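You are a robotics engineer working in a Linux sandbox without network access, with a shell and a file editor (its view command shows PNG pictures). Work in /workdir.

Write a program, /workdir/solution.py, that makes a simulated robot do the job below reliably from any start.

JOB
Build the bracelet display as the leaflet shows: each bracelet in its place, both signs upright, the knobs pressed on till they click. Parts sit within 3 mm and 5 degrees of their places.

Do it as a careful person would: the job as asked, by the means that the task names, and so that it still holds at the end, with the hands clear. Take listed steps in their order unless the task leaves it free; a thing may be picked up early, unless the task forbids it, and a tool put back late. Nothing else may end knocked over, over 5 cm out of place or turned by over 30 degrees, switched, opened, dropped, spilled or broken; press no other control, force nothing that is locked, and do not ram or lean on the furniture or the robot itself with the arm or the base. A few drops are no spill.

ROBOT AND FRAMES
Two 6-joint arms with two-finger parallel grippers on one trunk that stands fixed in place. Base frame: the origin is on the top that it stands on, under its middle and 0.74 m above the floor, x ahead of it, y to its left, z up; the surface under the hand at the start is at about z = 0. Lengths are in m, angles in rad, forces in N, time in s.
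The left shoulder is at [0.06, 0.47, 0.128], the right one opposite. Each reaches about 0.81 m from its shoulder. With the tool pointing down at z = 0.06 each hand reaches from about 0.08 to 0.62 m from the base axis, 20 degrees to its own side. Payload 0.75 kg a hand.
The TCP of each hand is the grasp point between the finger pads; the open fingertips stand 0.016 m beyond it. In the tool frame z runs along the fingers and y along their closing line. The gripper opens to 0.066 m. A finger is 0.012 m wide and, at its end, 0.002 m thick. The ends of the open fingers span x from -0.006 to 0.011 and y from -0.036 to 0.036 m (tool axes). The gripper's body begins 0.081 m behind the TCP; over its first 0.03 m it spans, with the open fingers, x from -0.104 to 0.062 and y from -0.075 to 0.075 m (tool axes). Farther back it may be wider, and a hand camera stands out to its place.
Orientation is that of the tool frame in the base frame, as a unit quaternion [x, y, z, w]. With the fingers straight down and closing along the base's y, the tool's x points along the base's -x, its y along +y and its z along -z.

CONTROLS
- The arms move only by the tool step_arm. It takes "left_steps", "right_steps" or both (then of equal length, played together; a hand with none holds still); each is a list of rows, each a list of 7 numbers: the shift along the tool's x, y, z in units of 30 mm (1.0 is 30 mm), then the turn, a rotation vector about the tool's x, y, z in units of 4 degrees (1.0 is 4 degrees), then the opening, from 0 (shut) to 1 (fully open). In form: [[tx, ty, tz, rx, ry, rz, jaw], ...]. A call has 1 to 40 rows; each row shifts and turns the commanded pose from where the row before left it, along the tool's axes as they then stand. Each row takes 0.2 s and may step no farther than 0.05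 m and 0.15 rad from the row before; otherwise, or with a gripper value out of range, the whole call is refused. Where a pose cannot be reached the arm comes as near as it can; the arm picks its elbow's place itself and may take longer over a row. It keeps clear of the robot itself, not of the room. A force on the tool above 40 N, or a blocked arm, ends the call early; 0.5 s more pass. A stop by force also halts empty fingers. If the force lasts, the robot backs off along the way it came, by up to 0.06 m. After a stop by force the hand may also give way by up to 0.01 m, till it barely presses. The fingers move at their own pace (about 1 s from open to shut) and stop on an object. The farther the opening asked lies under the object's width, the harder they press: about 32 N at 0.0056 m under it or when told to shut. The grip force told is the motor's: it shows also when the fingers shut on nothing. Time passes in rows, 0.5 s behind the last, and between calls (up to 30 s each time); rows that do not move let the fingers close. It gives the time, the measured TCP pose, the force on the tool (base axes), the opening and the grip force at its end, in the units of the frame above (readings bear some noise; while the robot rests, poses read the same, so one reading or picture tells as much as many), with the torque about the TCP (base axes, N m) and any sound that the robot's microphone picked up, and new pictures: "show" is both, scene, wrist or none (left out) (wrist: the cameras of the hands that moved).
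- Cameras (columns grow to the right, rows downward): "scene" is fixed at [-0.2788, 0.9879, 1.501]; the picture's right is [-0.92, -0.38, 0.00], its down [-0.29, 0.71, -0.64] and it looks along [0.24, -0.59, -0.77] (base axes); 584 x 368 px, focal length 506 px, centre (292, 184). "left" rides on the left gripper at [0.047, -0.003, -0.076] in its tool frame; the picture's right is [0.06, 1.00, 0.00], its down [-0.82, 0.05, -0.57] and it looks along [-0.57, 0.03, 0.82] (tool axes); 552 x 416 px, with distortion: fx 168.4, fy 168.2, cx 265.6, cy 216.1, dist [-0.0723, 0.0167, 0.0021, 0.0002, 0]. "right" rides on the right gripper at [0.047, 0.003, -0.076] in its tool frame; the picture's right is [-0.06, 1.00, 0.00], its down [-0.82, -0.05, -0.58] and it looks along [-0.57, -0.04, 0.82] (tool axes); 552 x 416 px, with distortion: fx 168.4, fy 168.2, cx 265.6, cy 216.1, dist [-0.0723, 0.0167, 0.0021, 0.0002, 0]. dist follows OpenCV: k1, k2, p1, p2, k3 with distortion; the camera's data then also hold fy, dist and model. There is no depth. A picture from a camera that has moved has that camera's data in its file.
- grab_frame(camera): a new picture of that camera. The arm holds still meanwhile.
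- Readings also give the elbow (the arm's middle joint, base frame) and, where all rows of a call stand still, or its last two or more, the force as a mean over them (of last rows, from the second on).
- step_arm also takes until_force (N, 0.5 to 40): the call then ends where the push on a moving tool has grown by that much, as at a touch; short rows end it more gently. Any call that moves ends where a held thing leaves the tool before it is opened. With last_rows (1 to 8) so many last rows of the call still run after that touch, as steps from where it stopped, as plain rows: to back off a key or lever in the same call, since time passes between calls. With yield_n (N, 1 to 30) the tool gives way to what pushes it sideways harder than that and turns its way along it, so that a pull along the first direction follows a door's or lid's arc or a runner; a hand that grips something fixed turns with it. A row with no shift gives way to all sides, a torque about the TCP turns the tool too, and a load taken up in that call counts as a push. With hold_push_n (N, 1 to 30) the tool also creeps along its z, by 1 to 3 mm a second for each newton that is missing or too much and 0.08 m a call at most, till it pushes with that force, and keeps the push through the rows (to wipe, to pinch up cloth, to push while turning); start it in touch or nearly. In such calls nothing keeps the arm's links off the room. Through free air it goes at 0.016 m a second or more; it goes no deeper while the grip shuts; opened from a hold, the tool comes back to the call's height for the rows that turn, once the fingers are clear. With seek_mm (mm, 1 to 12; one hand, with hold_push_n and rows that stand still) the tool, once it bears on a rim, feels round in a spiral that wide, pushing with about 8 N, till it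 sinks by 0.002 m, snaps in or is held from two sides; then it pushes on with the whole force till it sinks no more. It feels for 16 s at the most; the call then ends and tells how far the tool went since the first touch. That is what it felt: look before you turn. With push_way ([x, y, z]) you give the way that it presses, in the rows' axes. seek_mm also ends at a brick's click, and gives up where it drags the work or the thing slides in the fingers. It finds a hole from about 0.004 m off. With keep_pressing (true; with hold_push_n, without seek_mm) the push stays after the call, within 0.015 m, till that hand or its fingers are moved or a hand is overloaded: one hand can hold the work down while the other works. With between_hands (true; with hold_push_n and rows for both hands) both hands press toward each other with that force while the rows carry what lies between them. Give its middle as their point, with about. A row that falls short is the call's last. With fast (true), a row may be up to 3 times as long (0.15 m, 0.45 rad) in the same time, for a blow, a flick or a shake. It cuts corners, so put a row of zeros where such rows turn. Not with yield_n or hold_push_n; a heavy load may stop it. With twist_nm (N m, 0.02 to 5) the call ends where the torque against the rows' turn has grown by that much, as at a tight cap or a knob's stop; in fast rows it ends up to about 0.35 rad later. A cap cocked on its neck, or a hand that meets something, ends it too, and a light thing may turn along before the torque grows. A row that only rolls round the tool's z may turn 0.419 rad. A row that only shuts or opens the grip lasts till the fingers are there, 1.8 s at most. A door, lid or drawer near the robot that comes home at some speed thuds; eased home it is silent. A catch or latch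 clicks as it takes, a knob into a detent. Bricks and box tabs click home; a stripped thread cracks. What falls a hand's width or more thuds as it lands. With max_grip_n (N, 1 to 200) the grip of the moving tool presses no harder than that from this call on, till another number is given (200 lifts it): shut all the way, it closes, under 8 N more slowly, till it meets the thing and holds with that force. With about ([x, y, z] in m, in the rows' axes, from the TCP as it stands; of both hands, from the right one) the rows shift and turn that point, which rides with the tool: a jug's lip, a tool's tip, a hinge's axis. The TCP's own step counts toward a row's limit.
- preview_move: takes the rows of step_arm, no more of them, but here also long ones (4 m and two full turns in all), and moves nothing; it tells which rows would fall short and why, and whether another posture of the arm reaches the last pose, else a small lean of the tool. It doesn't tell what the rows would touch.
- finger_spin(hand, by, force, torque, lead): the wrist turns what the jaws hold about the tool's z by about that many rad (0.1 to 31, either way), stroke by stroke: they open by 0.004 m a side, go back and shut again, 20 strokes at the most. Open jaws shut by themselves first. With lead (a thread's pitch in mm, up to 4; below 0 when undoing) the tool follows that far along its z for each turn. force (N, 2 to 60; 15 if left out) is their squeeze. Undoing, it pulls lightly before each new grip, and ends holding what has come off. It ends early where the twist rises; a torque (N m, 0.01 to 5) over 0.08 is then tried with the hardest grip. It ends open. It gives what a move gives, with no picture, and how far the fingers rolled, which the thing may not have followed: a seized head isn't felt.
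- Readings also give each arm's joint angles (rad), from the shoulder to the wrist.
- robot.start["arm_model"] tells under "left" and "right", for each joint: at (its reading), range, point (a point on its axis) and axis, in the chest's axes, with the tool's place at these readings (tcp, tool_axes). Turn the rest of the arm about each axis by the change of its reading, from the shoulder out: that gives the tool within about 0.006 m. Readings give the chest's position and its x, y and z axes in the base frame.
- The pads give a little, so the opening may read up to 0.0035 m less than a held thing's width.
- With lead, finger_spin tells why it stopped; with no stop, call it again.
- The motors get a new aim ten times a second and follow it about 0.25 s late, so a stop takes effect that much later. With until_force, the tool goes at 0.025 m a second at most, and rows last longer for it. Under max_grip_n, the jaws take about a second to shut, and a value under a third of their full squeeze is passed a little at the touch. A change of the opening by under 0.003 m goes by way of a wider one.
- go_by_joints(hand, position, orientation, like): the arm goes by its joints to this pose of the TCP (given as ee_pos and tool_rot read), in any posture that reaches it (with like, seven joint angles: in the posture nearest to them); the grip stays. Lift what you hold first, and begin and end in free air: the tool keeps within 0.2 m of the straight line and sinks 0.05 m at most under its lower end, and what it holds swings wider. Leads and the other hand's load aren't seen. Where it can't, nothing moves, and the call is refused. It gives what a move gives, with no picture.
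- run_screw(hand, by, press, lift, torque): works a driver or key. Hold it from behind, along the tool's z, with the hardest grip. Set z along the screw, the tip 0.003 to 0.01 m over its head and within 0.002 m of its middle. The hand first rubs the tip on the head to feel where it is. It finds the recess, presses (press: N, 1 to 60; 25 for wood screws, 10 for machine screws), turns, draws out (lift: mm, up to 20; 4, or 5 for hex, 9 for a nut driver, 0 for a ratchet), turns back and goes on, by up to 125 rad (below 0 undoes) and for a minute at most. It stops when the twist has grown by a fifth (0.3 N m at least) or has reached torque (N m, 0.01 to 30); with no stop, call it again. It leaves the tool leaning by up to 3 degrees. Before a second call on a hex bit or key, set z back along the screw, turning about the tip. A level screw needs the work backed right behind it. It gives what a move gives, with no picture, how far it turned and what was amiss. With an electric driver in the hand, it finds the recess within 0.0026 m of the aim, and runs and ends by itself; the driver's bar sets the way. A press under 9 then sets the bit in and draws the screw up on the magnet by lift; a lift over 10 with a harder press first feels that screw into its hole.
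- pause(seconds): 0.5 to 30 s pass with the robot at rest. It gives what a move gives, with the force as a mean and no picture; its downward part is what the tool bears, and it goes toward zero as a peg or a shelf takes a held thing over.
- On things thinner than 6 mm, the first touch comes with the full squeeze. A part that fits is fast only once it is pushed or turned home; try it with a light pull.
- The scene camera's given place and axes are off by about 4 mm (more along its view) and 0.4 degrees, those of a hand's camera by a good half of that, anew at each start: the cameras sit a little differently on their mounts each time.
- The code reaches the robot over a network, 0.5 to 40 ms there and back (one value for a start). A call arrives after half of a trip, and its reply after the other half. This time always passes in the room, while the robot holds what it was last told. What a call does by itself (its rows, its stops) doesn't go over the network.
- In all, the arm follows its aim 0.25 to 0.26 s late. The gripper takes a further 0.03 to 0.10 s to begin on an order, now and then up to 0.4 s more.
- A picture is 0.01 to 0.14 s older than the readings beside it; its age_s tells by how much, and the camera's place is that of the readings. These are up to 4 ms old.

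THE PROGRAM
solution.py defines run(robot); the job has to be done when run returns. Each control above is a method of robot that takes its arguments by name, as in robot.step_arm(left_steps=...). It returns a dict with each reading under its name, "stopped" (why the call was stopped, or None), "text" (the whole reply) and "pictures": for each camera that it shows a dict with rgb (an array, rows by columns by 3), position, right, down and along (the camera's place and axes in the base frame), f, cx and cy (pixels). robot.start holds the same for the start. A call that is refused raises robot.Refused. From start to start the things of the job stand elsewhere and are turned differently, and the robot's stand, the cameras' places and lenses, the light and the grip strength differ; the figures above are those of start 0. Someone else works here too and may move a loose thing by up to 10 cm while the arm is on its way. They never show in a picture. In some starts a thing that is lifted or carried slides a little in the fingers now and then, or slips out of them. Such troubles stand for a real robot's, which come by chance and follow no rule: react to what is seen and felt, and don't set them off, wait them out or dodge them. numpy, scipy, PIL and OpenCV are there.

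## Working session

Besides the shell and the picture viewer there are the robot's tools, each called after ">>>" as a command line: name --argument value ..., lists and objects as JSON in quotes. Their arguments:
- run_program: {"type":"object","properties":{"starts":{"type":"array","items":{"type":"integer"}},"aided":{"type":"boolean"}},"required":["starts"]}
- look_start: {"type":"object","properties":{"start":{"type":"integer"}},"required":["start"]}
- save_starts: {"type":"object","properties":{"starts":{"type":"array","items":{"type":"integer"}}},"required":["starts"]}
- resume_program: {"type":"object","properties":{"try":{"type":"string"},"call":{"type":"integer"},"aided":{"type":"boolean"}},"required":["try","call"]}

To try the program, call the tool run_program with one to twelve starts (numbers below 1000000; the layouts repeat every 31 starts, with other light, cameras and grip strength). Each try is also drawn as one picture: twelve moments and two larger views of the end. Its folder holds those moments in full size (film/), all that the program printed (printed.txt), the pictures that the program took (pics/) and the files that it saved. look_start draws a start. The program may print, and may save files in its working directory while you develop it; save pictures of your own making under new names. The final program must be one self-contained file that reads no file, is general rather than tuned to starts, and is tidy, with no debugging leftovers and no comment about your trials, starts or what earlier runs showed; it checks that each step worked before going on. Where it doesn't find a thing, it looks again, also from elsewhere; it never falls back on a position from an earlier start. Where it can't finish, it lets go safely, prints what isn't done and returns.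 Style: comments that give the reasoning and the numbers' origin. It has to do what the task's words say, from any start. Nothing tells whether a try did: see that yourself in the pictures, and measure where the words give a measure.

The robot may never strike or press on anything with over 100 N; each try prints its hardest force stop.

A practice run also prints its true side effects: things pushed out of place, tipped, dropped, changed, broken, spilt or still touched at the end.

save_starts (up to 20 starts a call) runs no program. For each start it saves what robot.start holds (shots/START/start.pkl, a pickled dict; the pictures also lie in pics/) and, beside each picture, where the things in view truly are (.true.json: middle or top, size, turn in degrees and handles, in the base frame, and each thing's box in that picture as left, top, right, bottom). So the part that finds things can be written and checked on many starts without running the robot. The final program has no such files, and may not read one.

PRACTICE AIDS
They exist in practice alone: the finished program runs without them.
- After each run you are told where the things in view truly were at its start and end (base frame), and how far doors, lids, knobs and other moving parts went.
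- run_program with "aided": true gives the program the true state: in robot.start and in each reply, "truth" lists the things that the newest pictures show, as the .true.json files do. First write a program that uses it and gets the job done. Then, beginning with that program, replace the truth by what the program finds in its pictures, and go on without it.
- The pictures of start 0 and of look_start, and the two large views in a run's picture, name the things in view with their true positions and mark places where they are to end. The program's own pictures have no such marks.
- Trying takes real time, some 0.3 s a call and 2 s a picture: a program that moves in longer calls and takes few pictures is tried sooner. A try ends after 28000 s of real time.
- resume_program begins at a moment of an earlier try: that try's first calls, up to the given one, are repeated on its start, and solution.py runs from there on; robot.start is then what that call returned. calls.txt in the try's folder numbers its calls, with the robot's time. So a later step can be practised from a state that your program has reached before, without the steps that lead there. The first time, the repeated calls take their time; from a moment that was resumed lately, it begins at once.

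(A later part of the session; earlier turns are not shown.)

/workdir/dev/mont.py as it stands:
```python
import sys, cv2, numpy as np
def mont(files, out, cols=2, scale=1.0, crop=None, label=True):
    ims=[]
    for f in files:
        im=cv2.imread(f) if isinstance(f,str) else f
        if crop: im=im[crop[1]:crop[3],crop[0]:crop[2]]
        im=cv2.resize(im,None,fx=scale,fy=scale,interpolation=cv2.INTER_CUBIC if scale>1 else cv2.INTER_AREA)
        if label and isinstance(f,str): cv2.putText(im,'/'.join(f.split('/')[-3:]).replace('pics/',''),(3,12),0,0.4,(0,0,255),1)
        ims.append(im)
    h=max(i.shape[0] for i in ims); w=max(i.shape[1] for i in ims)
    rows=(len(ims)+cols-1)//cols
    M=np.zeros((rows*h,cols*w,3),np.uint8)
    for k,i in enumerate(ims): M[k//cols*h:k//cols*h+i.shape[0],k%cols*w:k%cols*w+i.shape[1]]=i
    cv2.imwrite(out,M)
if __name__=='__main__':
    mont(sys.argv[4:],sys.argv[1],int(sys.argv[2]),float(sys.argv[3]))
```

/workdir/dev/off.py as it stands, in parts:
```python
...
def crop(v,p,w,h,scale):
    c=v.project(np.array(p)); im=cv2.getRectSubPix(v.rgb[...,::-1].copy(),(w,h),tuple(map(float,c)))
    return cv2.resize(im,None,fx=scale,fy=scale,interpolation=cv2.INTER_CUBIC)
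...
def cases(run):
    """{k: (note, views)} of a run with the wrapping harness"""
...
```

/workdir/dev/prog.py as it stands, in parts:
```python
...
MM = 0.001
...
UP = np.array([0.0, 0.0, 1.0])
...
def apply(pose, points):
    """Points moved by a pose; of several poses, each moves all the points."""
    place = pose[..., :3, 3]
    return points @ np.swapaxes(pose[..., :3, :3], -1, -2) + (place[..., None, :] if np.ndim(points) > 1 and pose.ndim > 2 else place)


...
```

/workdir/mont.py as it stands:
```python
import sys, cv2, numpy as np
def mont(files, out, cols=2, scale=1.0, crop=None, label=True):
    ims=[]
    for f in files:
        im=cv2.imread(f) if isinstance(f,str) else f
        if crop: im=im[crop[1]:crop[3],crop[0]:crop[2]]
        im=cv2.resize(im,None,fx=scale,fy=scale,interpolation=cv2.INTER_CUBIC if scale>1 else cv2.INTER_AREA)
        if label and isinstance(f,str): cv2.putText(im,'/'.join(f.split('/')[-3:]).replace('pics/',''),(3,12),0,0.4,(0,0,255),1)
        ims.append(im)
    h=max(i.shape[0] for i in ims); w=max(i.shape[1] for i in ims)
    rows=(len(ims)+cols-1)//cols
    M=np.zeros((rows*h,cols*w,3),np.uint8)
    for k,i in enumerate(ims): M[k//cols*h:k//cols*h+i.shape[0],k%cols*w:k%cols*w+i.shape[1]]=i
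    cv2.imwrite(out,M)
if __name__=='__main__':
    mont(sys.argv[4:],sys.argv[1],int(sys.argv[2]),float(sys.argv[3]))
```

```bash
cd /workdir; sed -n "/CHECKPOINT 9 /,\$p" runs/030_start20/out.txt | cut -c1-120 | grep -v '^ base\|^ settle' | head -50; echo; sed -n "/CHECKPOINT 9 /,\$p" runs/030_start33/out.txt | cut -c1-120 | grep -v '^ base\|^ settle' | head -70 | tail -62
```

```text
CHECKPOINT 9 call 460 t 590.7 cpu 64
brass c460 l g0 y90 l-24 $0.1 
 look#91 0.92 [0.9 0.4 -1.4][-0.0 0.0 1.1] T[1.3 0.1 1.5]
 last#92 0.99 [-0.1 -0.0 -0.0][0.0 -0.0 0.2]
 held#93  w21.0 [0.2 0.2 0.1][-0.0 -0.0 0.0]
 held#94   [0.0 0.0 0.0][-0.0 0.0 -0.0]
 held#95   [-0.0 0.0 0.0][-0.0 0.0 -0.0] T[0.3 0.7 0.1]
 feel 8 9 o9 o9 o9 o9
!! brass knob: it doesn't go into its place
 held#97   [-0.0 0.0 0.0][0.0 -0.0 -0.0]
 release [0.4 0.2 -0.1]
brass c512 l g0 y210 l-24 $0.1 
 look#98 0.92 [1.8 1.3 -0.1][-0.0 0.0 -3.1] T[1.0 -0.4 2.5]
 last#99 0.87 [0.4 -0.1 -0.0][0.0 -0.0 -0.1]
 held#100  w21.2 [-0.3 0.3 -0.1][-0.0 0.0 -0.0]
 held#101   [0.0 0.0 0.0][-0.0 0.0 0.0]
!! brass knob: stopped in row 8 (left hand): the held thing left the tool; the commanded pose is now the measured one
!! find brass knob [390.2 82.0 10.9] T[1.8 2.2 0.3]t180
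brass c538 l g1 y195 l-39 $0.1 relay[160.0 20.0] t0
 look#102 0.68 [1.4 1.5 -1.2][-0.0 -0.0 -5.5] T[0.3 -0.3 1.5]t180
brass c543 l g1 y45 l-165 $12.0 relay[160.0 20.0] t180
 look#103 0.65 [0.5 0.4 -0.5][0.0 -0.0 0.6] T[0.1 -0.5 1.7]t180
 last#104 0.64 [-0.3 0.2 -0.0][-0.0 0.0 -0.0]
!! brass knob: it has been moved
brass c555 l g1 y165 l-39 $0.2 relay[160.0 20.0] t0
 look#105 0.70 [-3.3 0.2 -1.7][-0.0 0.0 10.6] T[0.9 -0.1 2.1]t180
brass c560 l g1 y60 l-165 $12.0 relay[160.0 20.0] t180
 look#106 0.70 [1.0 0.1 -0.1][0.0 -0.0 -1.3] T[-0.2 -0.2 2.0]t180
 last#107 0.62 [-0.2 0.2 -0.0][-0.0 0.0 -0.0]
!! brass knob: it has been moved
brass c574 l g1 y195 l-90 $6.0 relay[195.0 71.3] t90
 look#108 0.44 [-0.7 4.0 0.0][0.0 -0.0 1.0] T[-1.4 -0.2 0.3]t180
brass c579 l g1 y75 l-165 $12.0 relay[160.0 20.0] t180
 look#109 0.71 [0.2 0.5 -0.4][0.0 0.0 3.9] T[0.2 -0.6 1.3]t180
 last#110 0.63 [0.2 0.2 -0.0][-0.0 0.0 0.1]
!! brass knob: it has been moved
brass c593 l g1 y345 l90 $6.0 relay[151.3 15.0] t90
 look#111 0.44 [-0.4 1.2 0.1][-0.0 -0.0 10.0] T[-1.2 0.2 0.2]t180
!! Giving up: the brass knob won't go into its place.
!! Not done: brass knob, brass knob, price sign, header sign
END t 768.8 cpu 85
VERDICT disp 0.5/0/-0/0 disp 0.6/0/0/0 purp 1.2/0/0/0 teal 1.6/0/0/0 pink 1.4/0/0/0 yell 0.7/0/-1/0 whit 0.3/0/0/0 grey 

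!! find brass knob [324.8 210.1 10.8] T[-0.0 1.1 -0.1]t90
brass c184 l g1 y180 l-39 $5.6 relay[280.0 100.0] t0
 look#29 0.93 [0.2 0.6 0.4][0.0 -0.0 0.6] T[-0.2 0.5 -0.5]t90
 last#30 0.85 [-0.5 -0.3 0.0][0.0 -0.0 -0.2]
!! brass knob: the fingers are held up
brass c203 l g1 y180 l-65 $6.0 relay[271.3 95.0] t90
 look#31 0.99 [-0.2 -1.0 -1.0][-0.0 0.0 -0.3] T[-0.0 1.5 0.6]t90
 last#32 0.99 [-0.1 1.0 -0.2][-0.0 -0.0 0.3]
 held#33  w20.6 [-3.4 -0.2 1.6][0.0 0.0 0.0]
 held#34   [0.0 0.0 0.0][-0.0 0.0 -0.0]
 held#35   [0.0 0.0 0.0][0.0 0.0 0.0]
 release [0.5 0.6 -0.2]
brass c224 l g1 y165 l-39 $0.0 relay[280.0 100.0] t0
 look#36 0.92 [4.0 1.8 -1.2][-0.0 0.0 -0.4] T[0.7 1.1 0.9]t90
 last#37 0.75 [-1.2 -0.1 0.2][0.0 -0.0 0.1]
 held#38  w20.8 [-1.9 -0.7 2.0][-0.0 0.0 -0.0]
 held#39   [0.0 0.0 0.0][0.0 -0.0 0.0]
 held#40   [0.0 -0.0 0.0][-0.0 -0.0 0.0]
 release [-0.5 -0.2 -0.3]
brass c255 l g0 y345 l-24 $0.2 
 look#41 0.92 [2.1 3.1 -1.0][0.0 0.0 2.7] T[0.1 -0.0 1.2]
 last#42 0.88 [-0.2 0.3 -0.0][-0.0 -0.0 0.0]
 held#43  w20.9 [0.2 0.1 0.1][-0.0 0.0 0.0]
 held#44   [0.0 0.0 0.0][0.0 -0.0 -0.0]
 held#45   [0.0 0.0 -0.0][-0.0 0.0 0.0] T[1.1 1.5 0.6]t1
 feel 8 8 o8 o8 o8 o3
 release [-0.2 -0.3 -0.9] snap
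CHECKPOINT 10 call 290 t 373.1 cpu 43
brass c290 r g0 y285 l-36 $1.0 
 look#47 1.00 [1.1 0.8 -0.4][0.0 0.0 -1.5] T[-1.9 -1.1 1.1]
 last#48 0.97 [0.4 0.0 -0.0][0.0 0.0 -0.0]
 held#49  w20.4 [-1.1 -0.1 -0.8][-0.0 0.0 0.0]
 held#50   [0.0 0.0 0.0][-0.0 0.0 0.0]
!! DROP brass knob 0.1 [220.0 141.4 78.9]
!! brass knob: injected drop
!! find brass knob [155.3 143.6 21.7] T[-1.2 -1.0 -0.4]t180
brass c318 l g1 y30 l-165 $12.0 relay[280.0 100.0] t180
 look#51 0.69 [-0.6 0.4 -0.6][-0.0 0.0 5.3] T[-0.6 -1.3 0.2]t180
 last#52 0.52 [0.5 -0.2 -0.0][0.0 -0.0 0.0]
!! brass knob: it has been moved
brass c332 l g1 y345 l51 $0.9 relay[120.0 -60.0] t0
 look#53 0.55 [-6.0 1.0 0.1][0.0 -0.0 -2.0] T[-0.0 -0.7 -0.2]t180
brass c337 l g1 y45 l-165 $12.0 relay[280.0 100.0] t180
 look#54 0.63 [0.7 0.7 -0.3][-0.0 -0.0 2.9] T[-1.1 -1.5 0.3]t180
 last#55 0.61 [0.1 -0.5 0.0][0.0 -0.0 0.0]
!! brass knob: it has been moved
brass c351 r g1 y0 l-39 $inf relay[240.0 0.0] t0
!! brass knob: no grasp is in reach and clear
!! find brass knob [155.9 143.2 20.5] T[-1.8 -0.6 0.8]t180
brass c355 l g1 y60 l-165 $12.0 relay[280.0 100.0] t180
 look#56 0.66 [-0.8 0.9 -0.3][-0.0 0.0 -3.6] T[-1.0 -1.4 1.1]t180
 last#57 0.65 [0.4 -0.8 0.1][0.0 -0.0 0.0]
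!! brass knob: it has been moved
brass c368 l g1 y345 l141 $14.0 relay[285.0 108.7] t90
 look#58 0.57 [3.6 3.7 -1.0][0.0 0.0 7.0] T[-7.4 -1.4 0.8]t180
brass c373 l g1 y105 l-165 $12.0 relay[280.0 100.0] t180
 look#59 0.48 [-0.9 -0.8 0.1][-0.0 0.0 -2.9] T[-1.7 -0.3 1.3]t180
brass c378 l g1 y345 l51 $0.5 relay[120.0 -60.0] t0
 look#60 0.38 [-0.7 5.7 -0.1][0.0 0.0 -0.2] T[-1.4 -2.5 -0.3]t180
!! Giving up: the brass knob won't go into its place.
!! Not done: purple bracelet, teal bracelet, pink bracelet, yellow bracelet, white bracelet, grey bracelet, brass knob, 
END t 506.5 cpu 69
```

```bash
cd /workdir && cat src/20_pictures.py
```

```text
# ------------------------------------------------------------------ pictures

WORK_AREA = np.array([[-0.08, -0.60], [0.68, 0.40]])      # the part of the table that the hands can reach


def grid(low, high, cell):
    """Points (rows: y, columns: x) that cover a rectangle of the table."""
    x, y = np.meshgrid(np.arange(low[0], high[0], cell), np.arange(low[1], high[1], cell))
    return np.stack([x, y, 0 * x], -1)


def sample(image, pixels, way=cv2.INTER_LINEAR):
    pixels = pixels.astype(np.float32)
    return cv2.remap(image, pixels[..., 0], pixels[..., 1], way, borderMode=cv2.BORDER_REPLICATE)


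class Paint:
    """Ranges of brightness, redness and yellowness (see View.colour); several ranges are alternatives."""

    SOFTNESS = np.float32([0.2, 0.05, 0.06])

    def __init__(self, *ranges, rough=False, fringe=0.2):
        """fringe: by so many pixels its edges may all seem to lie inside or outside of the true ones."""
        self.ranges, self.rough, self.fringe = np.float32(ranges), rough, fringe

    def match(self, colour, shade=0):
        best = 0
        for low, high in self.ranges.transpose(0, 2, 1):
            beyond = (colour - np.clip(colour, low - np.float32([shade, 0, 0]), high)) / self.SOFTNESS
            best = np.maximum(best, np.exp(-0.5 * (beyond ** 2).sum(-1)))
        return best

    def map(self, view, shade=0):
        """How well each pixel matches, if it may be darker by so much. Braided cord is rough: its brightness varies by 4 %
        or more, the table's by 1 %."""
        colour = view.colour(view.rgb)
        if not self.rough:
            return self.match(colour, shade)
        smooth = cv2.GaussianBlur(colour, (0, 0), 1.5)
        roughness = cv2.GaussianBlur(np.abs(colour - smooth)[..., 0], (0, 0), 1.2)
        return self.match(smooth, shade) * np.clip(roughness / 0.02 - 0.75, 0, 1)


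class View:
    """A hand camera's picture, with its lens and its camera's pose (x right, y down, z along the view)."""

    TONES = np.float32([[1 / 3, 1, 0.5], [1 / 3, -1, 0.5], [1 / 3, 0, -1]])      # brightness, redness and yellowness from RGB

    def __init__(self, picture, arm):
        self.rgb = np.asarray(picture["rgb"])
        self.focal = np.array([picture["f"], picture["fy"]])
        self.centre = np.array([picture["cx"], picture["cy"]])
        self.dist = np.array(picture["dist"], float)
        self.arm, self.joints, self.opening = arm, arm.joints.copy(), arm.opening
        self.update()
        # Most of the work area is bare table: its colour, out of the shadows, tells exposure and colour cast.
        pixels = self.project(grid(*WORK_AREA, 0.015).reshape(-1, 3))
        seen = self.read(self.rgb, pixels[self.shows(pixels)]).astype(np.float32)
        seen = seen[np.argsort(seen.sum(1))][len(seen) // 2:len(seen) * 9 // 10]
        self.white = np.median(seen, axis=0) if len(seen) else np.float32([200, 200, 200])

    def update(self):
        """Take the camera's pose from the arm's calibration, and mask the fingers."""
        self.tool = self.arm.tool(self.joints)
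        self.pose = self.tool @ self.arm.mount
        self.hidden = 255 * cv2.dilate(self.mask(fingers(self.opening), self.tool), np.ones((5, 5), np.uint8))
        self.hidden[-30:] = 255      # the palm may show along the lower border
        self.covers = {}
        return self

    def colour(self, rgb):
        """Brightness, redness and yellowness: logarithms of the ratios to the table, whose colour is thus (0, 0, 0)."""
        logs = np.log(np.maximum(rgb, 0) / self.white + np.float32(0.05)) - np.float32(0.05)
        return logs @ self.TONES

    def project(self, points):
        p = (points - self.pose[:3, 3]) @ self.pose[:3, :3]
        # Points far outside the picture, or behind the camera, are held at three focal lengths.
        z = np.maximum(p[..., 2], np.hypot(p[..., 0], p[..., 1]) / 3 + 1e-9)
        x, y = p[..., 0] / z, p[..., 1] / z
        r2 = x * x + y * y
        k1, k2, p1, p2, k3 = self.dist
        a = 1 + r2 * (k1 + r2 * (k2 + r2 * k3))
        return np.stack([x * a + 2 * p1 * x * y + p2 * (r2 + 2 * x * x),
                         y * a + 2 * p2 * x * y + p1 * (r2 + 2 * y * y)], -1) * self.focal + self.centre

    def read(self, image, pixels):
        height, width = self.rgb.shape[:2]
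        at = np.clip(np.rint(pixels).astype(int), 0, [width - 1, height - 1])
        return image[at[..., 1], at[..., 0]]

    def shows(self, pixels, hidden=None, heights=0.0):
        """Whether what lies at these pixels, at these heights, is in sight (see covered)."""
        height, width = self.rgb.shape[:2]
        inside = ((pixels >= 3) & (pixels <= [width - 4, height - 4])).all(-1)
        return inside & (self.read(self.hidden if hidden is None else hidden, pixels) <= np.clip(heights / MM + 1.5, 0, 254))

    def rims(self, pieces, pose, spacing):
        """For each piece, points round its silhouette, so many pixels apart, and the rim's direction there."""
        eye = apply(inverse(pose), self.pose[:3, 3])
        for piece in pieces:
            rays = unit(piece - eye)
            x, y, z = ahead = unit(rays.sum(0))
            across = np.array([[-z, 0, x], [x * y, -x * x - z * z, y * z]])
            plane = np.float32(rays @ across.T / np.maximum(rays @ ahead, 1e-3)[:, None])
            corners = cv2.convexHull(plane, returnPoints=False)[:, 0]
            if cv2.contourArea(plane[corners], oriented=True) < 0:
                corners = corners[::-1]
            corners = np.append(corners, corners[0])
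            arc = np.cumsum(np.append(0, np.linalg.norm(np.diff(rays[corners], axis=0), axis=1) + 1e-9))
            count = max(8, int(arc[-1] * self.focal[0] / spacing))
            at = (np.arange(count) + 0.5) * arc[-1] / count
            edge = np.searchsorted(arc, at) - 1
            along = np.diff(piece[corners], axis=0)[edge]
            points = piece[corners[edge]] + along * ((at - arc[edge]) / np.diff(arc)[edge])[:, None]
            yield apply(pose, points), unit(along) @ pose[:3, :3].T

    def polygons(self, rims):
        """The rims in the picture, in eighths of a pixel; of those behind the camera, nothing."""
        points = np.vstack(rims)
        ends = np.cumsum([len(rim) for rim in rims])[:-1]
        ahead = (points - self.pose[:3, 3]) @ self.pose[:3, 2] > 0
        pixels = np.rint(self.project(points) * 8).astype(np.int32)
        return [polygon for polygon, shown in zip(np.split(pixels, ends), np.split(ahead, ends)) if shown.any()]

    def filled(self, polygons, values=itertools.repeat(1)):
        mask = np.zeros(self.rgb.shape[:2], np.uint8)
        for polygon, value in zip(polygons, values):
            cv2.fillPoly(mask, [polygon], value, shift=3)
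        return mask

    def mask(self, pieces, pose):
        return self.filled(self.polygons([points for points, _ in self.rims(pieces, pose, 1.5)]))

    def covered(self, others):
        """For each pixel, below what height (mm) the fingers or these things may hide what is there: the camera looks down."""
        for thing in others:
            if self.covers.get(thing, [None])[0] is not thing.pose:
                tops = [int(min(apply(thing.pose, piece)[:, 2].max() / MM, 255)) for piece in thing.hull()]
                rims = [points for points, _ in self.rims(thing.hull(), thing.pose, 2)]
                self.covers[thing] = thing.pose, [(polygon, top) for rim, top in zip(rims, tops) for polygon in self.polygons([rim])]
        covers = sorted((cover for thing in others for cover in self.covers[thing][1]), key=lambda cover: cover[1])
        heights = self.filled([polygon for polygon, _ in covers], [top for _, top in covers])
        return np.maximum(self.hidden, cv2.dilate(heights, np.ones((5, 5), np.uint8)))

    def normals(self, points, along):
        pixels = self.project(points)
        return pixels, unit(self.project(points + 1e-4 * along) - pixels)[:, ::-1] * [1, -1]

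    def outline(self, pieces, pose, hidden):
        """Points 3 pixels apart on the outline of all pieces together: in space, in the picture, and the outward normals."""
        rims, along = zip(*self.rims(pieces, pose, 1))
        points = np.vstack(rims)[::3]
        pixels, normals = self.normals(points, np.vstack(along)[::3])
        keep = self.shows(pixels, hidden, points[:, 2])
        if len(pieces) > 1:
            keep &= self.read(self.filled(self.polygons(rims)), pixels + 1.8 * normals) == 0
        return points[keep], pixels[keep], normals[keep]

    def edges(self, pixels, normals, reach, paint):
        """Along each normal, the best edge within the reach (pixels) with the paint on its inner side; and how good it is, 0 to 1.

        Next to a thing its shadow may be as dark as it is. But a shadow has no hue and fades slowly; so hue counts threefold, and
        of the change over 2 pixels (the blur's width), only what it has beyond the change before and behind.
        """
        steps = np.arange(-reach - 3, reach + 3.1, 0.5)
        values = sample(self.rgb.astype(np.float32), pixels[:, None] + steps[:, None] * normals[:, None], cv2.INTER_CUBIC)
        tones = values / self.white @ (self.TONES * np.float32([1, 3, 3]))
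        change = tones[:, 4:] - tones[:, :-4]
        slope = np.linalg.norm(change[:, 3:-3], axis=2)
        peak = (slope[:, 1:-1] >= slope[:, 2:]) & (slope[:, 1:-1] > slope[:, :-2])
        contrast = np.linalg.norm(change[:, 4:-4] - (change[:, :-8] + change[:, 8:]) / 2, axis=2) / (tones[:, 6:-6, 0] + 0.2)
        match = paint.match(self.colour(values))
        merit = peak * contrast / (contrast + 0.1) * (0.15 + 0.85 * match[:, 2:-10]) * (1 - 0.6 * match[:, 10:-2])
        steps = steps[6:-6]
        best = np.argmax(merit * (1 - 0.4 * np.abs(steps) / reach), axis=1)
        rows = np.arange(len(pixels))
        before, at, after = (slope[rows, best + k] for k in range(3))
        offset = steps[best] + np.clip(0.25 * (before - after) / np.minimum(before - 2 * at + after, -1e-6), -0.5, 0.5)
        return pixels + offset[:, None] * normals, merit[rows, best]


class Fit:
    """Moves a thing until its outline lies on the edges in the pictures.

    spread: how far it may shift along and turn about the axes of frame (standard deviations). reach: how far off it may be at
    first, in pixels. others: things that may hide it. riders: those of them that stand on it, and whose outlines count too.
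    """

    def __init__(self, thing, pose, views, spread, reach, frame=None, others=(), riders=()):
        self.first, self.frame = pose, shift(*pose[:3, 3]) if frame is None else frame
        self.faces = [(view, view.covered([other for other in others if other is not owner]), [apply(place, piece) for piece in pieces], paint)
                      for owner, place in [(thing, np.eye(4))] + [(rider, rider.place) for rider in riders]
                      for pieces, paint in owner.faces for view in views]
        self.step, self.prior = np.zeros(7), np.diag(np.array([*spread, thing.paint.fringe]) ** -2)
        self.pose, self.information, self.shown, self.support = pose, self.prior, 0, 0.0
        while reach > 3:
            self.improve(int(reach))
            reach *= 0.6
        self.improve(3)
        self.improve(2)

    def at(self, step):
        return self.frame @ nudged(np.eye(4), step) @ inverse(self.frame) @ self.first

    def improve(self, reach):
        rows = []
        around = [self.at(self.step[:6] + 1e-5 * e) @ inverse(self.pose) for e in np.eye(6)]
        for view, hidden, pieces, paint in self.faces:
            points, pixels, normals = view.outline(pieces, self.pose, hidden)
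            if len(points):
                found, merit = view.edges(pixels + self.step[6] * normals, normals, reach, paint)
                slopes = ((view.project(apply(np.array(around), points)) - pixels) * normals).sum(-1).T / 1e-5
                rows.append(np.c_[slopes, np.ones(len(points)), ((found - pixels) * normals).sum(1) - self.step[6],
                                  merit * view.shows(found, hidden, points[:, 2])])
        if not rows:
            return
        rows = np.vstack(rows)
        slopes, gaps, trust = rows[:, :7], rows[:, 7], np.clip(rows[:, 8] / 0.4, 0, 1) ** 2
        change = np.zeros(7)
        for scale in np.geomspace(reach / 2, max(0.4, reach / 6), 8):      # far points count less and less
            weights = trust / (1 + ((gaps - slopes @ change) / scale) ** 2) / (1.2 * scale) ** 2
            self.information = slopes.T @ (weights[:, None] * slopes) + self.prior
            change = np.linalg.solve(self.information, slopes.T @ (weights * gaps) - self.prior @ self.step)
        self.step = self.step + change
        self.pose = self.at(self.step[:6])
        self.shown = len(rows)
        self.support = np.mean((np.abs(gaps - slopes @ change) < 1) * np.sqrt(trust))      # the share of the outline that is borne out

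    def doubt(self):
        """The covariance of the pose."""
        return np.linalg.inv(self.information)[:6, :6]


def search(views, paint, stencils, yaws, low, high, others=(), count=3, level=0):
    """The best places on the table, or at this level over it, for a pattern of paint, as (score, pose) pairs.

    stencils: (height, inside, outside); the last two tell of x and y (mm) whether the paint should be there, or should not.
    """
    margin, cell = (0.15, 5 * MM) if len(yaws) > 1 else (0.051, 3 * MM)      # the small things are the round ones
    points = grid(np.subtract(low, margin), np.add(high, margin), cell) + level * UP
    matches = [paint.map(view) for view in views]
    hidden = [view.covered(others) for view in views]
    layers = []
    for height, _, _ in stencils:
        total, weight = np.zeros((2, *points.shape[:2]), np.float32)
        for view, match, covered in zip(views, matches, hidden):
            pixels = view.project(points + height * MM * UP)
            nearness = view.shows(pixels, covered, level + height * MM) * np.linalg.norm(points - view.pose[:3, 3], axis=-1) ** -6
            total += sample(match, pixels) * nearness
            weight += nearness
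        layers.append((total / (weight + 1e-6), np.float32(weight > 0)))
    half = int(margin / cell)
    around = grid([-half, -half], [half + 1, half + 1], 1) * cell / MM
    scores = np.zeros((len(yaws), *points.shape[:2]), np.float32)
    for score, yaw in zip(scores, yaws):
        x, y, _ = np.moveaxis(apply(turn(2, -yaw), around), -1, 0)
        for (_, inside, outside), (layer, seen) in zip(stencils, layers):
            for sign, kernel in ((1, np.float32(inside(x, y))), (-1, np.float32(outside(x, y)))):
                if kernel.any():      # what is out of sight counts for nothing, but two thirds in sight are enough
                    shown = np.maximum(cv2.filter2D(seen, -1, kernel), 0.65 * kernel.sum())
                    score += sign * cv2.filter2D(layer, -1, kernel) / shown / len(stencils)
    best = np.where(((points[..., :2] >= low) & (points[..., :2] <= high)).all(-1), scores.max(0), -1)
    places = []
    for _ in range(count):
        at = np.unravel_index(best.argmax(), best.shape)
        places.append((float(best[at]), flat(*points[at][:2], yaws[scores[:, at[0], at[1]].argmax()], level)))
        best[np.linalg.norm(points - points[at], axis=-1) < 0.02] = -1
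    return places
```

```bash
cd /workdir && cat dev/t47.py dev/off.py | head -90; sed -n "/CHECKPOINT 9 /,\$p" runs/030_start35/out.txt | cut -c1-120 | grep -v '^ base\|^ settle' | sed -n 7,20p; ls runs/030_start35/o0[23]*
```

```text
from off import *
ims=[]
for spec in sys.argv[3:]:
    run,ks=spec.split(':'); C=cases(glob.glob('runs/%s*'%run)[0])
    for k in ks.split(','):
        n,V=C[int(k)]; T=things(n); t=[x for x in T if x.name==n['thing']][0]
        for v in V:
            im=draw(v,[(t.faces,n['pose'])],int(sys.argv[2]),(200,200) if isinstance(t,Sign) else (130,130) if isinstance(t,Bracelet) else (80,80)); im=cv2.resize(im,(300,300),interpolation=cv2.INTER_AREA); cv2.putText(im,k,(5,20),0,.6,(0,0,255),2); ims.append(im)
mont(ims,'tmp/a.png',int(sys.argv[1]),1)
import sys,pickle,json,glob,time; sys.path.insert(0,'/workdir/dev'); sys.path.insert(0,'/workdir')
from prog import *
from mont import mont
np.set_printoptions(linewidth=200,suppress=True,precision=2)
class Fake:
    def __init__(s,start): s.start=start
def load(run):
    f=open(run+'/log.pkl','rb'); out=[]
    try:
        while True: out.append(pickle.load(f))
    except Exception: pass
    if isinstance(out[0],list): out=[e[:3] for e in out[0]]
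    return out
def pic(p):
    return p if p['rgb'].ndim==3 else dict(p,rgb=cv2.imdecode(p['rgb'],1))
def draw(v,items,scale=2,crop=None):
    im=cv2.resize(v.rgb[...,::-1].copy(),None,fx=scale,fy=scale,interpolation=cv2.INTER_CUBIC); allp=[]
    for faces,pose in items:
        for pieces,paint in faces:
            P,px,n=v.outline(pieces,pose,v.hidden); allp.append(px)
            for p in px: cv2.circle(im,tuple(np.rint(((p+.5)*scale-.5)*16).astype(int)),12,(0,255,0),-1,cv2.LINE_AA,4)
    if crop:
        allp=np.vstack(allp); c=(allp.min(0)+allp.max(0))/2 if len(allp) else np.array([276,150])
        im=cv2.getRectSubPix(im,(int(crop[0]*scale),int(crop[1]*scale)),tuple(map(float,c*scale)))
    return im
def replay(run):
    """views of an e2 run with calibration redone; cached"""
    import os
    log=load(run); rb=Fake(log[0][2]); arms={s:Arm(rb,s) for s in('right','left')}; C=Calibration(list(arms.values())); V=[]; truth={}
    for e in log:
        if e[0]=='note':
            if e[1]=='view': V[-1].tag=e[2]['tag']
            continue
        n,k,r=e; t=r.get('truth',[]) if isinstance(r,dict) else []; t=t['things'] if isinstance(t,dict) else t
        for x in t: truth[(x['name'],round(x['centre'][0],2),round(x['centre'][1],2))]=x
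        if 'right_joint angles' in r:
            for A in arms.values(): A.take(r)
        for side,p in r['pictures'].items():
            if side!='scene':
                A=arms[side]; V.append(View(pic(p),A)); V[-1].tag='start'
    truth=list(truth.values()); b=[t for t in truth if t['name']=='display base'][0]
    if os.path.exists(run+'/cal.pkl'): cal=pickle.load(open(run+'/cal.pkl','rb'))
    else:
        for v in V[:2]: C.see_fingers(v)
        for v in V:
            if v.tag=='base' or (v.tag=='survey' and not any(s[0] is v.arm and s[1] is not None for s in C.evidence)):
                v.update()
                if v.tag=='survey':
                    sc,pose=search([v],WALNUT,Base.stencils,np.arange(0,180,6)*DEG,(.15,-.3),(.55,.15),(),1)[0]
                    f=max([Fit(Base.faces,pose@turn(2,a),[v],[.03]*3+[.1]*3,16) for a in(0,np.pi)],key=lambda f:f.support)
                    if not C.places: C.places.append(np.r_[f.pose[:2,3],heading(f.pose)])
                else: f=Fit(Base.faces,C.base(),[v],[.02]*3+[.06]*3,16)
                if f.support>.6: C.see_base(v,f)
        cal=(C.places,{s:(a.offsets,a.mount) for s,a in arms.items()}); pickle.dump(cal,open(run+'/cal.pkl','wb'))
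    for s,a in arms.items(): a.offsets,a.mount=cal[1][s]
    for v in V: v.update()
    return V,truth,flat(*cal[0][-1])
RUNS=['runs/010_start7']+sorted(r for r in glob.glob('runs/011_*') if not r.endswith('12'))
def tpose(t,z=None):
    return flat(t['centre'][0],t['centre'][1],t['yaw']*DEG,t['foot_top_z'][0] if z is None else z)
def target(v,truth):
    ts=[t for t in truth if t['name']==v.tag]
    return min(ts,key=lambda t:np.linalg.norm(v.project(np.array(t['centre']))-[265,110]))
def crop(v,p,w,h,scale):
    c=v.project(np.array(p)); im=cv2.getRectSubPix(v.rgb[...,::-1].copy(),(w,h),tuple(map(float,c)))
    return cv2.resize(im,None,fx=scale,fy=scale,interpolation=cv2.INTER_CUBIC)
def mine(T,B):
    """truth -> my frame through the base; returns function(t,z)->pose"""
    b=[t for t in T if t['name']=='display base'][0]; M=B@inverse(flat(b['centre'][0],b['centre'][1],(b['yaw']+90)*DEG))
    return lambda t,z=None: M@tpose(t,z)
def rectify(v,pose,u,w,cell):
    """picture on the plane z=0 of pose; columns x in u, rows y in w (mm)"""
    g=grid((u[0]*MM,w[0]*MM),(u[1]*MM,w[1]*MM),cell*MM); px=v.project(apply(pose,g))
    im=sample(v.rgb[...,::-1].copy(),px,cv2.INTER_CUBIC); im[~v.shows(px)]=(255,0,255); return im
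def ck(run,n=0):
    import prog
    u=pickle.Unpickler(open('%s/ck%02d.pkl'%(run,n),'rb')); u.persistent_load=lambda k:getattr(prog,{'_c':'Knob'}.get(k,k)); return u.load()
def allviews(run,job):
    """every hand picture of the run, with the job's calibration"""
    V=[]
    for e in load(run):
!! DROP brass knob 0.1 [329.1 138.6 74.0]
!! brass knob: injected drop
!! find brass knob [250.2 106.0 20.5] T[0.8 -0.2 1.9]t158
brass c186 l g1 y0 l-165 $12.0 relay[100.0 100.0] t180
 look#29 0.49 [2.2 1.1 -0.5][0.0 -0.0 2.0] T[-1.5 -1.3 2.4]t158
!! brass knob: it isn't where it was
!! find brass knob [250.1 106.5 21.5] T[0.9 -0.7 0.9]t158
brass c199 l g1 y0 l-165 $12.0 relay[100.0 100.0] t180
 look#30 0.46 [1.5 0.3 -0.2][-0.0 -0.0 7.3] T[-0.6 -0.9 1.1]t158
!! brass knob: it isn't where it was
!! find brass knob [249.9 106.3 21.6] T[1.1 -0.5 0.8]t158
brass c212 l g1 y0 l-165 $12.0 relay[100.0 100.0] t180
 look#31 0.44 [1.7 0.7 -0.2][0.0 -0.0 12.8] T[-0.6 -1.1 1.0]t158
!! brass knob: it isn't where it was
runs/030_start35/o020_held_top.jpg
runs/030_start35/o021_held_top.jpg
runs/030_start35/o022_base_base.jpg
runs/030_start35/o023_base_base.jpg
runs/030_start35/o024_look_top.jpg
runs/030_start35/o025_look_brass.jpg
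runs/030_start35/o026_last_brass.jpg
runs/030_start35/o027_held_brass.jpg
runs/030_start35/o028_held_brass.jpg
runs/030_start35/o029_look_brass.jpg
runs/030_start35/o030_look_brass.jpg
runs/030_start35/o031_look_brass.jpg
runs/030_start35/o032_look_brass.jpg
runs/030_start35/o033_look_brass.jpg
runs/030_start35/o034_look_brass.jpg
runs/030_start35/o035_look_brass.jpg
runs/030_start35/o036_look_brass.jpg
runs/030_start35/o037_last_brass.jpg
```

```bash
cd /workdir && cat > dev/t75.py <<'EOF'
# knob crops without overlay: t75 cols run:k,k
from off import *
ims=[]
for spec in sys.argv[2:]:
    run,ks=spec.split(':'); C=cases(glob.glob('runs/%s*'%run)[0])
    for k in ks.split(','):
        n,V=C[int(k)]
        for v in V:
            c=apply(n['pose'],10*MM*UP); d=np.linalg.norm(c-v.pose[:3,3]); w=int(168*.05/d)
            im=cv2.resize(crop(v,c,w,w,4),(200,200),interpolation=cv2.INTER_CUBIC); cv2.putText(im,k,(5,20),0,.6,(0,0,255),2); ims.append(im)
mont(ims,'tmp/a.png',int(sys.argv[1]),1)
EOF
python3 dev/t75.py 7 030_start35:25,26,29,37 030_start20:98,99,103,104 030_start33:29,30,36,37,51,52
```

```text
(no output)
```

View /workdir/tmp/a.png

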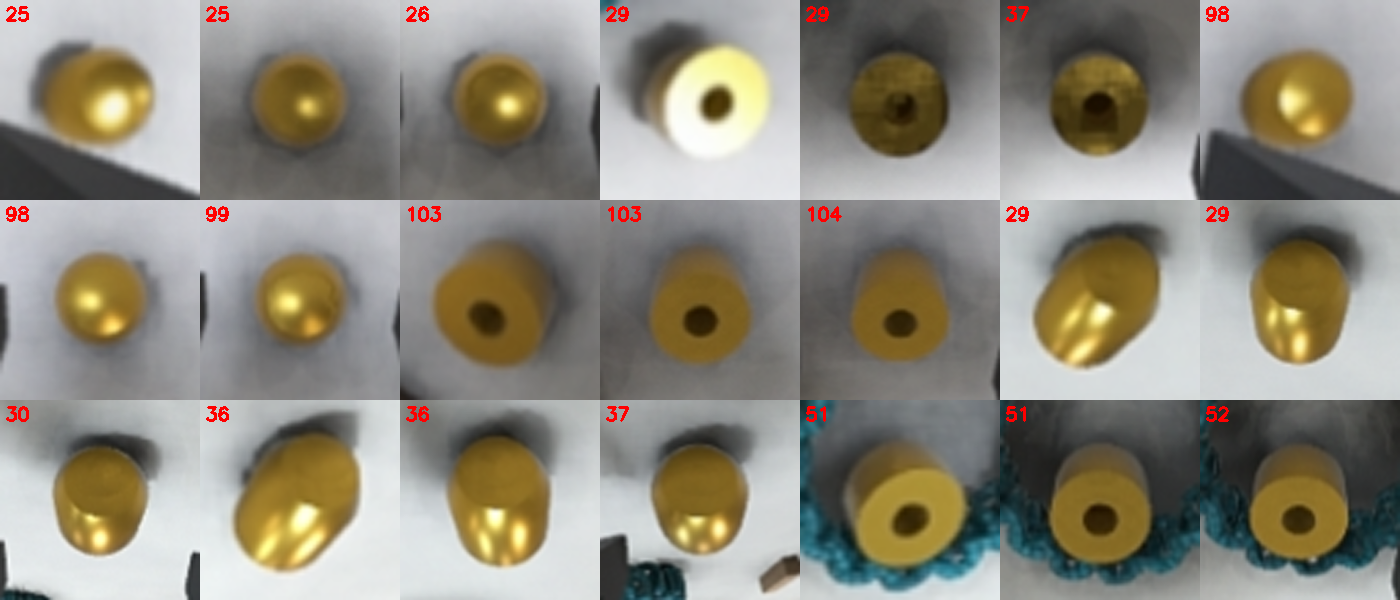

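```bash
cd /workdir && cat dev/t45.py; sed -n "/CHECKPOINT 9 /,\$p" runs/030_start20/out.txt | cut -c1-120 | sed -n 6,14p; python3 dev/t45.py runs/030_start20 95 97 | cut -c1-150; grep -h "^ feel" runs/02[8]*/out.txt runs/030*/out.txt | awk '$2<=10 && $2>=6' | sort | uniq -c | sort -rn | head -40
```

```text
from off import *
log=load(sys.argv[1]); k0,k1=map(int,sys.argv[2:4]); job=Job(Fake(log[0][2])); A={a.side:a for a in job.arms}; on=False
for e in log:
    if e[0]=='note':
        if e[2]['k']==k0: on=True; n=e[2]; a=A[n['side']]; a.offsets=n['offsets']; B=n['pose']
        if e[2]['k']==k1: break
    elif on and e[0]=='step_arm':
        a.take(e[2]); rows=np.array(e[1][a.side+'_steps'])
        print(len(rows),(rows[:,:3].sum(0)*30).round(0),(apply(a.tool(),TIP)-B[:3,3]).round(4)*1e3,e[2][a.side+'_contact_force'],'w%.1f'%(a.opening*1e3),'j%.1f'%rows[-1,6],e[2].get('heard',''),'STOP' if e[2]['stopped'] else '')
 held#94   [0.0 0.0 0.0][-0.0 0.0 -0.0]
 held#95   [-0.0 0.0 0.0][-0.0 0.0 -0.0] T[0.3 0.7 0.1]
 base#96 0.83 [0.3 -0.5 -0.0]
 feel 8 9 o9 o9 o9 o9
!! brass knob: it doesn't go into its place
 held#97   [-0.0 0.0 0.0][0.0 -0.0 -0.0]
 release [0.4 0.2 -0.1]
brass c512 l g0 y210 l-24 $0.1 
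 look#98 0.92 [1.8 1.3 -0.1][-0.0 0.0 -3.1] T[1.0 -0.4 2.5]
1 [-5. -0. 15.] [  1.5  -1.6 -11.6] [1.9, -3.0, 5.6] w21.0 j0.0  
1 [  7.  -3. -15.] [  2.2  -2.8 -11.6] [0.7, 0.0, -1.4] w21.0 j0.0  
1 [-2.  1.  1.] [  2.2  -2.8 -11.5] [2.1, -3.3, -0.9] w21.0 j0.0  
1 [-0. -0. -0.] [  2.1  -1.3 -12.1] [-2.8, 4.4, -3.7] w21.0 j0.0  
1 [ 2.  0. -0.] [  2.1  -1.8 -11.8] [-2.1, 3.0, -3.3] w21.0 j0.0  
1 [-10.   1.  19.] [  2.8  -3.2 -17.2] [1.8, -2.4, 6.1] w21.0 j0.0  
1 [  8.   0. -20.] [  3.1  -3.4 -17. ] [11.2, -15.9, 2.3] w21.0 j0.0  
10 [-16.  -2.  24.] [  3.8  -4.8 -17.1] [3.8, -5.2, 12.0] w21.0 j0.0  
10 [ 10.   0. -25.] [  5.1  -3.8 -16.7] [7.3, -13.2, 1.1] w21.0 j0.0  
10 [ 1. -1. -0.] [  5.7  -4.  -16.6] [4.5, -9.3, -0.8] w21.0 j0.0  
10 [-1. -0. -1.] [  8.2  -4.1 -17. ] [11.0, -14.9, 1.9] w21.0 j0.0  
1 [-15.   5.  28.] [  8.1  -4.5 -17.4] [9.5, -10.5, 15.6] w21.0 j0.0  
1 [-4.  1.  5.] [  7.7  -4.2 -17.7] [9.3, -11.4, 17.5] w21.0 j0.0  
1 [-4.  1.  5.] [  7.5  -4.  -18. ] [6.7, -8.3, 17.7] w21.0 j0.0  
1 [-4.  1.  5.] [  7.2  -3.8 -18.5] [8.9, -10.6, 22.0] w21.0 j0.0  
1 [-4.  1.  5.] [  5.3  -1.6 -23. ] [6.7, -9.0, 21.1] w19.8 j0.0  
1 [-4.  1.  5.] [  5.1  -1.4 -23.2] [4.6, -4.6, 22.1] w19.8 j0.0  
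7 [ 48.  -1. -82.] [ 2.5 -3.9  3.6] [-0.2, 1.2, -8.1] w19.7 j0.0  
3 [ 14.  -1. -27.] [ 2.8 -4.5 35.1] [-1.2, 1.3, -7.8] w19.7 j0.0  
10 [-255. -131.   94.] [ 121.1  195.5 -118.4] [2.9, -1.3, 4.5] w19.7 j0.0  
     12  feel 8 3
      4  feel 7 2
      3  feel 7 1
      3  feel 6 1
      2  feel 9 5 1
      2  feel 9 4 -1
      2  feel 9 4
      2  feel 8 4 2
      2  feel 8 2
      2  feel 6 -0
      1  feel 9 9 o9 o9 o10 o10
      1  feel 9 9 o1
      1  feel 9 8 o9 o4
      1  feel 9 7 o7 o4 -1
      1  feel 9 7 4 2
      1  feel 9 5 0
      1  feel 9 4 1
      1  feel 9 4 0
      1  feel 9 3
      1  feel 9 2
      1  feel 8 9 o9 o9 o9 o9
      1  feel 8 8 o8 o8 o8 o8
      1  feel 8 8 o8 o8 o8 o3
      1  feel 8 6 o1
      1  feel 8 5 5 o5 o5 o5 o1
      1  feel 8 5 3
      1  feel 8 4 1
      1  feel 8 4 -1
      1  feel 8 4 -0
      1  feel 7 6 o6 o1
      1  feel 7 4 4 o4 o3
      1  feel 6 3
      1  feel 6 -1
      1  feel 10 o11 o11 o10 o11
      1  feel 10 6 2
      1  feel 10 10 o10 o10 o11 o11
```

```bash
cd /workdir && sed -n "/CHECKPOINT 3 /,/CHECKPOINT 6 /p" runs/030_start19/out.txt | cut -c1-100 | grep -v '^ base\|^ held\|^ last' ; echo; sed -n "/CHECKPOINT 3 /,/CHECKPOINT 4 /p" runs/030_start25/out.txt | cut -c1-100 | grep -v '^ base\|^ held\|^ last'
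```

```text
CHECKPOINT 3 call 234 t 319.3 cpu 41
teal c234 l g0 y135 l0 $4.7 relay[120.0 80.0] t0
 look#38 1.00 [0.3 0.1 0.0][0.0 0.0 0.2] T[1.9 3.2 0.1]y-1
 release [-0.1 -1.3 0.0]
teal c267 r g0 y225 l24 $2.2 
 look#43 1.00 [1.8 -0.1 0.0][0.0 0.0 -0.2] T[0.7 1.9 0.0]y0
 release [0.3 -0.2 3.9]
 look#51 1.00 [1.8 -0.3 0.0][0.0 0.0 0.0] T[-0.9 0.6 0.3]y1
teal c312 r g0 y315 l36 $3.7 
 look#53 1.00 [0.0 0.6 -0.0][0.0 0.0 0.0] T[-0.8 0.3 0.2]y1
 release [0.2 -0.3 4.1]
 look#58 1.00 [0.3 0.1 0.0][0.0 0.0 0.0] T[0.2 0.2 -1.5]y2
teal c344 r g0 y195 l36 $2.7 
 look#60 1.00 [-0.4 0.1 -0.0][0.0 0.0 0.0] T[0.3 -0.1 -1.7]y2
 release [0.0 0.0 4.7]
 look#65 1.00 [0.7 -0.3 0.0][0.0 0.0 0.0] T[0.1 -0.5 -0.5]y1
CHECKPOINT 4 call 386 t 500.2 cpu 56
pink c386 r g0 y225 l12 $1.5 
 look#66 1.00 [-0.2 -0.2 0.0][0.0 0.0 1.5] T[0.0 0.8 0.1]y-0
 settle [0.9 -1.5 0.2]
!! pink bracelet: it isn't where it was
!! find pink bracelet [412.2 -339.8 0.0] T[-1.2 -3.9 0.3]y-76
pink c411 r g0 y225 l12 $1.1 
 look#68 1.00 [0.0 -1.0 0.0][0.0 0.0 -75.3] T[1.0 -0.0 0.3]y-1
pink c414 r g0 y225 l12 $1.0 
 look#69 1.00 [0.2 -0.1 0.0][0.0 0.0 -0.1] T[0.8 0.1 0.3]y-0
 release [0.2 -0.4 4.9]
 look#77 1.00 [1.5 0.9 0.0][0.0 0.0 0.0] T[0.2 0.0 0.3]y-1
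CHECKPOINT 5 call 456 t 583.0 cpu 62
yellow c456 r g0 y135 l24 $1.9 
 look#78 1.00 [1.1 1.5 0.0][0.0 0.0 -1.9] T[0.7 1.4 -0.7]y1
 settle [0.5 0.6 1.6]
 settle [1.3 1.4 3.0]
!! yellow bracelet: the fingers are held up
yellow c484 r g0 y135 l24 $3.4 
 look#80 1.00 [-4.0 14.2 0.0][0.0 0.0 -2.8] T[1.8 1.4 -0.8]y2
 settle [0.5 2.7 4.4]
 settle [1.2 2.7 4.3]
!! yellow bracelet: the fingers are held up
yellow c503 l g0 y195 l0 $3.1 relay[160.0 0.0] t0
 look#82 1.00 [-1.3 -0.6 0.0][0.0 0.0 2.1] T[3.0 1.9 -0.8]y-0
 release [0.9 0.9 0.2]
yellow c536 r g0 y225 l0 $0.6 
 look#87 1.00 [2.1 2.9 0.0][0.0 0.0 0.2] T[0.5 1.3 0.6]y-1
 release [0.1 -0.5 3.7]
 look#95 1.00 [0.5 -1.8 0.0][0.0 0.0 0.0] T[0.0 0.1 -0.9]y-1
CHECKPOINT 6 call 576 t 729.5 cpu 74

CHECKPOINT 3 call 215 t 282.5 cpu 34
teal c215 r g0 y315 l36 $2.7 
 look#33 1.00 [1.6 0.0 0.0][0.0 0.0 -0.4] T[0.0 -2.5 2.7]y-0
!! teal bracelet: it isn't where it was
!! find teal bracelet [101.8 137.2 0.0] T[1.8 -2.4 2.6]y0
teal c234 r g0 y315 l36 $2.8 
 look#35 1.00 [3.0 0.3 0.0][0.0 0.0 0.7] T[-1.2 -2.7 2.6]y-1
 settle [0.5 1.0 2.2]
 settle [4.4 1.2 2.7]
!! teal bracelet: the fingers are held up
teal c261 r g0 y315 l24 $3.1 
 look#37 1.00 [-0.3 4.8 0.0][0.0 0.0 -3.6] T[-1.9 -2.7 2.7]y-1
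 settle [-0.4 0.3 1.6]
 settle [3.0 0.1 1.8]
 release [0.3 0.0 3.9]
 look#45 1.00 [1.0 1.1 -0.0][0.0 0.0 0.0] T[0.2 1.0 1.4]y-3
teal c303 r g0 y345 l36 $4.9 
 look#47 1.00 [-0.3 0.4 0.0][0.0 0.0 0.0] T[0.2 1.0 1.1]y-3
 release [0.0 -0.0 3.9]
 look#52 1.00 [0.9 -0.9 0.0][0.0 0.0 0.0] T[0.3 1.5 0.5]y-3
CHECKPOINT 4 call 338 t 433.5 cpu 44
```

```bash
cd /workdir && sed -n "/CHECKPOINT 9 /,\$p" runs/030_start21/out.txt | cut -c1-100 | grep -v '^ base\|^ last'; sed -n "/CHECKPOINT 8 /,/CHECKPOINT 9 /p" runs/030_start23/out.txt | cut -c1-100 | head -8
```

```text
CHECKPOINT 9 call 586 t 685.0 cpu 67
brass c586 l g0 y345 l-36 $0.3 
 look#103 0.32 [-0.5 0.3 -0.0][-0.0 0.0 1.1] T[-55.9 -1.0 0.4]
!! brass knob: it isn't where it was
!! find brass knob [126.7 240.7 -0.8] T[2.1 1.6 1.2]
brass c600 l g0 y345 l-36 $0.3 
 look#104 1.00 [-0.7 0.6 -0.2][-0.0 0.1 1.3] T[2.8 1.0 1.4]
 held#106  w20.5 [1.1 -0.1 0.8][0.0 -0.0 -0.0]
 held#107   [-0.0 0.0 0.0][0.0 -0.0 -0.0]
 held#108   [0.0 -0.0 -0.0][0.0 0.0 -0.0] T[-0.4 0.8 2.3]
 feel 7 6 o6 o1
 release [-0.2 2.0 -2.6] snap
CHECKPOINT 10 call 644 t 748.2 cpu 69
brass c644 l g0 y210 l-24 $2.5 relay[120.0 0.0] t0
 look#110 0.93 [0.3 0.5 -0.0][-0.0 0.0 3.2] T[2.1 -1.7 2.9]
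 held#112  w20.8 [0.3 0.0 0.1][0.0 -0.0 -0.0]
 held#113   [-0.0 0.0 0.0][-0.0 0.0 0.0]
 held#114   [0.0 0.0 -0.0][-0.0 0.0 0.0]
 release [0.3 -0.3 -0.5]
brass c669 r g0 y150 l-24 $0.0 
 look#115 0.90 [0.2 -2.6 -1.2][-0.0 0.0 1.6] T[1.8 3.5 2.7]
brass c675 r g0 y345 l-24 $0.0 
 look#116 0.98 [0.0 0.0 -1.3][-0.0 0.0 -2.7] T[1.8 3.6 4.1]
 held#118  w21.0 [0.3 -0.3 0.1][-0.0 0.0 -0.0]
 held#119   [-0.0 0.0 0.0][0.0 0.0 0.0]
 held#120   [-0.0 -0.0 0.0][0.0 0.0 0.0] T[-1.0 -2.2 1.4]t1
 feel 7 2
 release [-0.8 -1.4 -1.2] snap
CHECKPOINT 11 call 712 t 828.1 cpu 78
price c712 r g0 y90 l-12 $0.1 
 look#122 0.99 [-0.6 -0.3 0.7][-0.1 0.0 -0.0] T[-2.2 2.0 -0.1]y-0
 held#124 0.96 w48.9 [-0.2 -0.2 -0.1][0.1 -1.5 0.1]
 held#125 0.94  [0.1 -0.0 1.7][0.0 1.3 -0.1]
 held#126 0.94  [-0.2 0.0 1.1][-0.1 0.7 0.1] T[0.4 1.4 2.5]y-1
 feel 7 2
 release [0.1 -0.3 -0.3]
 look#129 0.92 [0.7 -0.9 -1.2][0.1 0.0 -0.1] T[-0.2 -0.4 1.3]y0
CHECKPOINT 12 call 744 t 875.8 cpu 81
header c744 r g0 y180 l-12 $0.3 
 look#130 0.99 [-0.5 -0.7 -0.4][-0.0 0.1 -0.1] T[-0.9 -0.3 -0.9]y0
 held#132 0.98 w1.7 [0.6 -0.2 0.4][0.1 0.4 0.1]
 held#133 0.97  [0.8 -0.0 0.0][-0.1 1.2 0.1]
 held#134 0.90  [0.8 0.0 -0.3][-0.0 1.1 0.2] T[0.6 -4.0 0.8]y-0t1
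 feel 7 4 4 o4 o3
 release [1.7 0.2 3.5]
 look#137 0.54 [0.6 0.2 -0.0][-0.0 0.0 -0.5] T[-2.6 -3.3 0.4]y0t9
header c780 r g0 y0 l24 $0.7 
 look#139 0.57 [-1.2 -1.0 -0.0][0.0 -0.1 1.9] T[-0.6 -4.4 0.6]y-1t9
 held#141 0.89 w1.9 [2.8 -0.1 -0.7][0.0 -0.1 -0.2] T[0.9 -1.7 0.7]y-1t5
 held#142 0.88  [0.8 -0.0 0.4][-0.1 1.0 0.2] T[1.0 -2.2 2.1]y-1t5
 held#143 0.80  [0.0 -0.2 -0.1][0.1 -0.1 -0.0] T[1.2 -2.0 1.7]y-0t1
 feel 8 5 3
 release [0.3 0.3 2.7]
 look#146 0.98 [-0.2 -3.2 -0.3][0.0 -0.1 -0.1] T[-0.2 -0.4 1.5]y-0t5
header c820 r g0 y0 l24 $0.7 
 look#148 0.88 [0.1 -0.1 -0.0][0.0 -0.1 -0.2] T[-0.0 -0.1 1.4]y0t5
 held#150 0.96 w1.9 [0.6 0.0 -0.4][-0.2 -0.5 -0.1] T[-0.2 1.1 1.2]y0t5
 held#151 0.89  [0.4 -0.1 -1.3][0.3 1.5 0.1] T[-0.6 0.7 0.5]y-0t5
 held#152 0.95  [0.4 0.1 -0.4][-0.0 0.7 0.1] T[-0.7 1.4 0.5]y0t1
 feel 8 5 5 o5 o5 o5 o1
 release [0.9 -0.2 0.9]
 look#155 0.94 [0.9 -0.2 0.1][0.0 -0.1 -0.1] T[1.0 1.0 0.1]y0
!! The display is built.
END t 1027.5 cpu 90
VERDICT disp 1.0/0/-0/0 disp 0.2/0/-0/0 purp 0.8/0/0/0 teal 1.2/0/0/0 pink 0.9/0/0/0 yell 1.1/0/0/0 
CHECKPOINT 8 call 400 t 525.1 cpu 58
top c400 r g0 y180 l0 $0.2 
 look#83 0.83 [-0.1 1.2 1.4][-0.8 2.3 0.1] T[-3.4 -0.8 0.9]y-0
 last#84 0.76 [-0.0 1.3 -0.5][-0.1 -0.0 0.0]
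!! top bar: it isn't in the fingers
!! find top bar [135.0 -90.4 -0.2] T[-0.6 -2.2 1.2]y-0
top c422 r g0 y0 l0 $0.2 
 look#85 0.93 [0.0 0.0 -0.4][0.4 -1.1 -0.0] T[-0.5 -2.2 1.6]y-0
```

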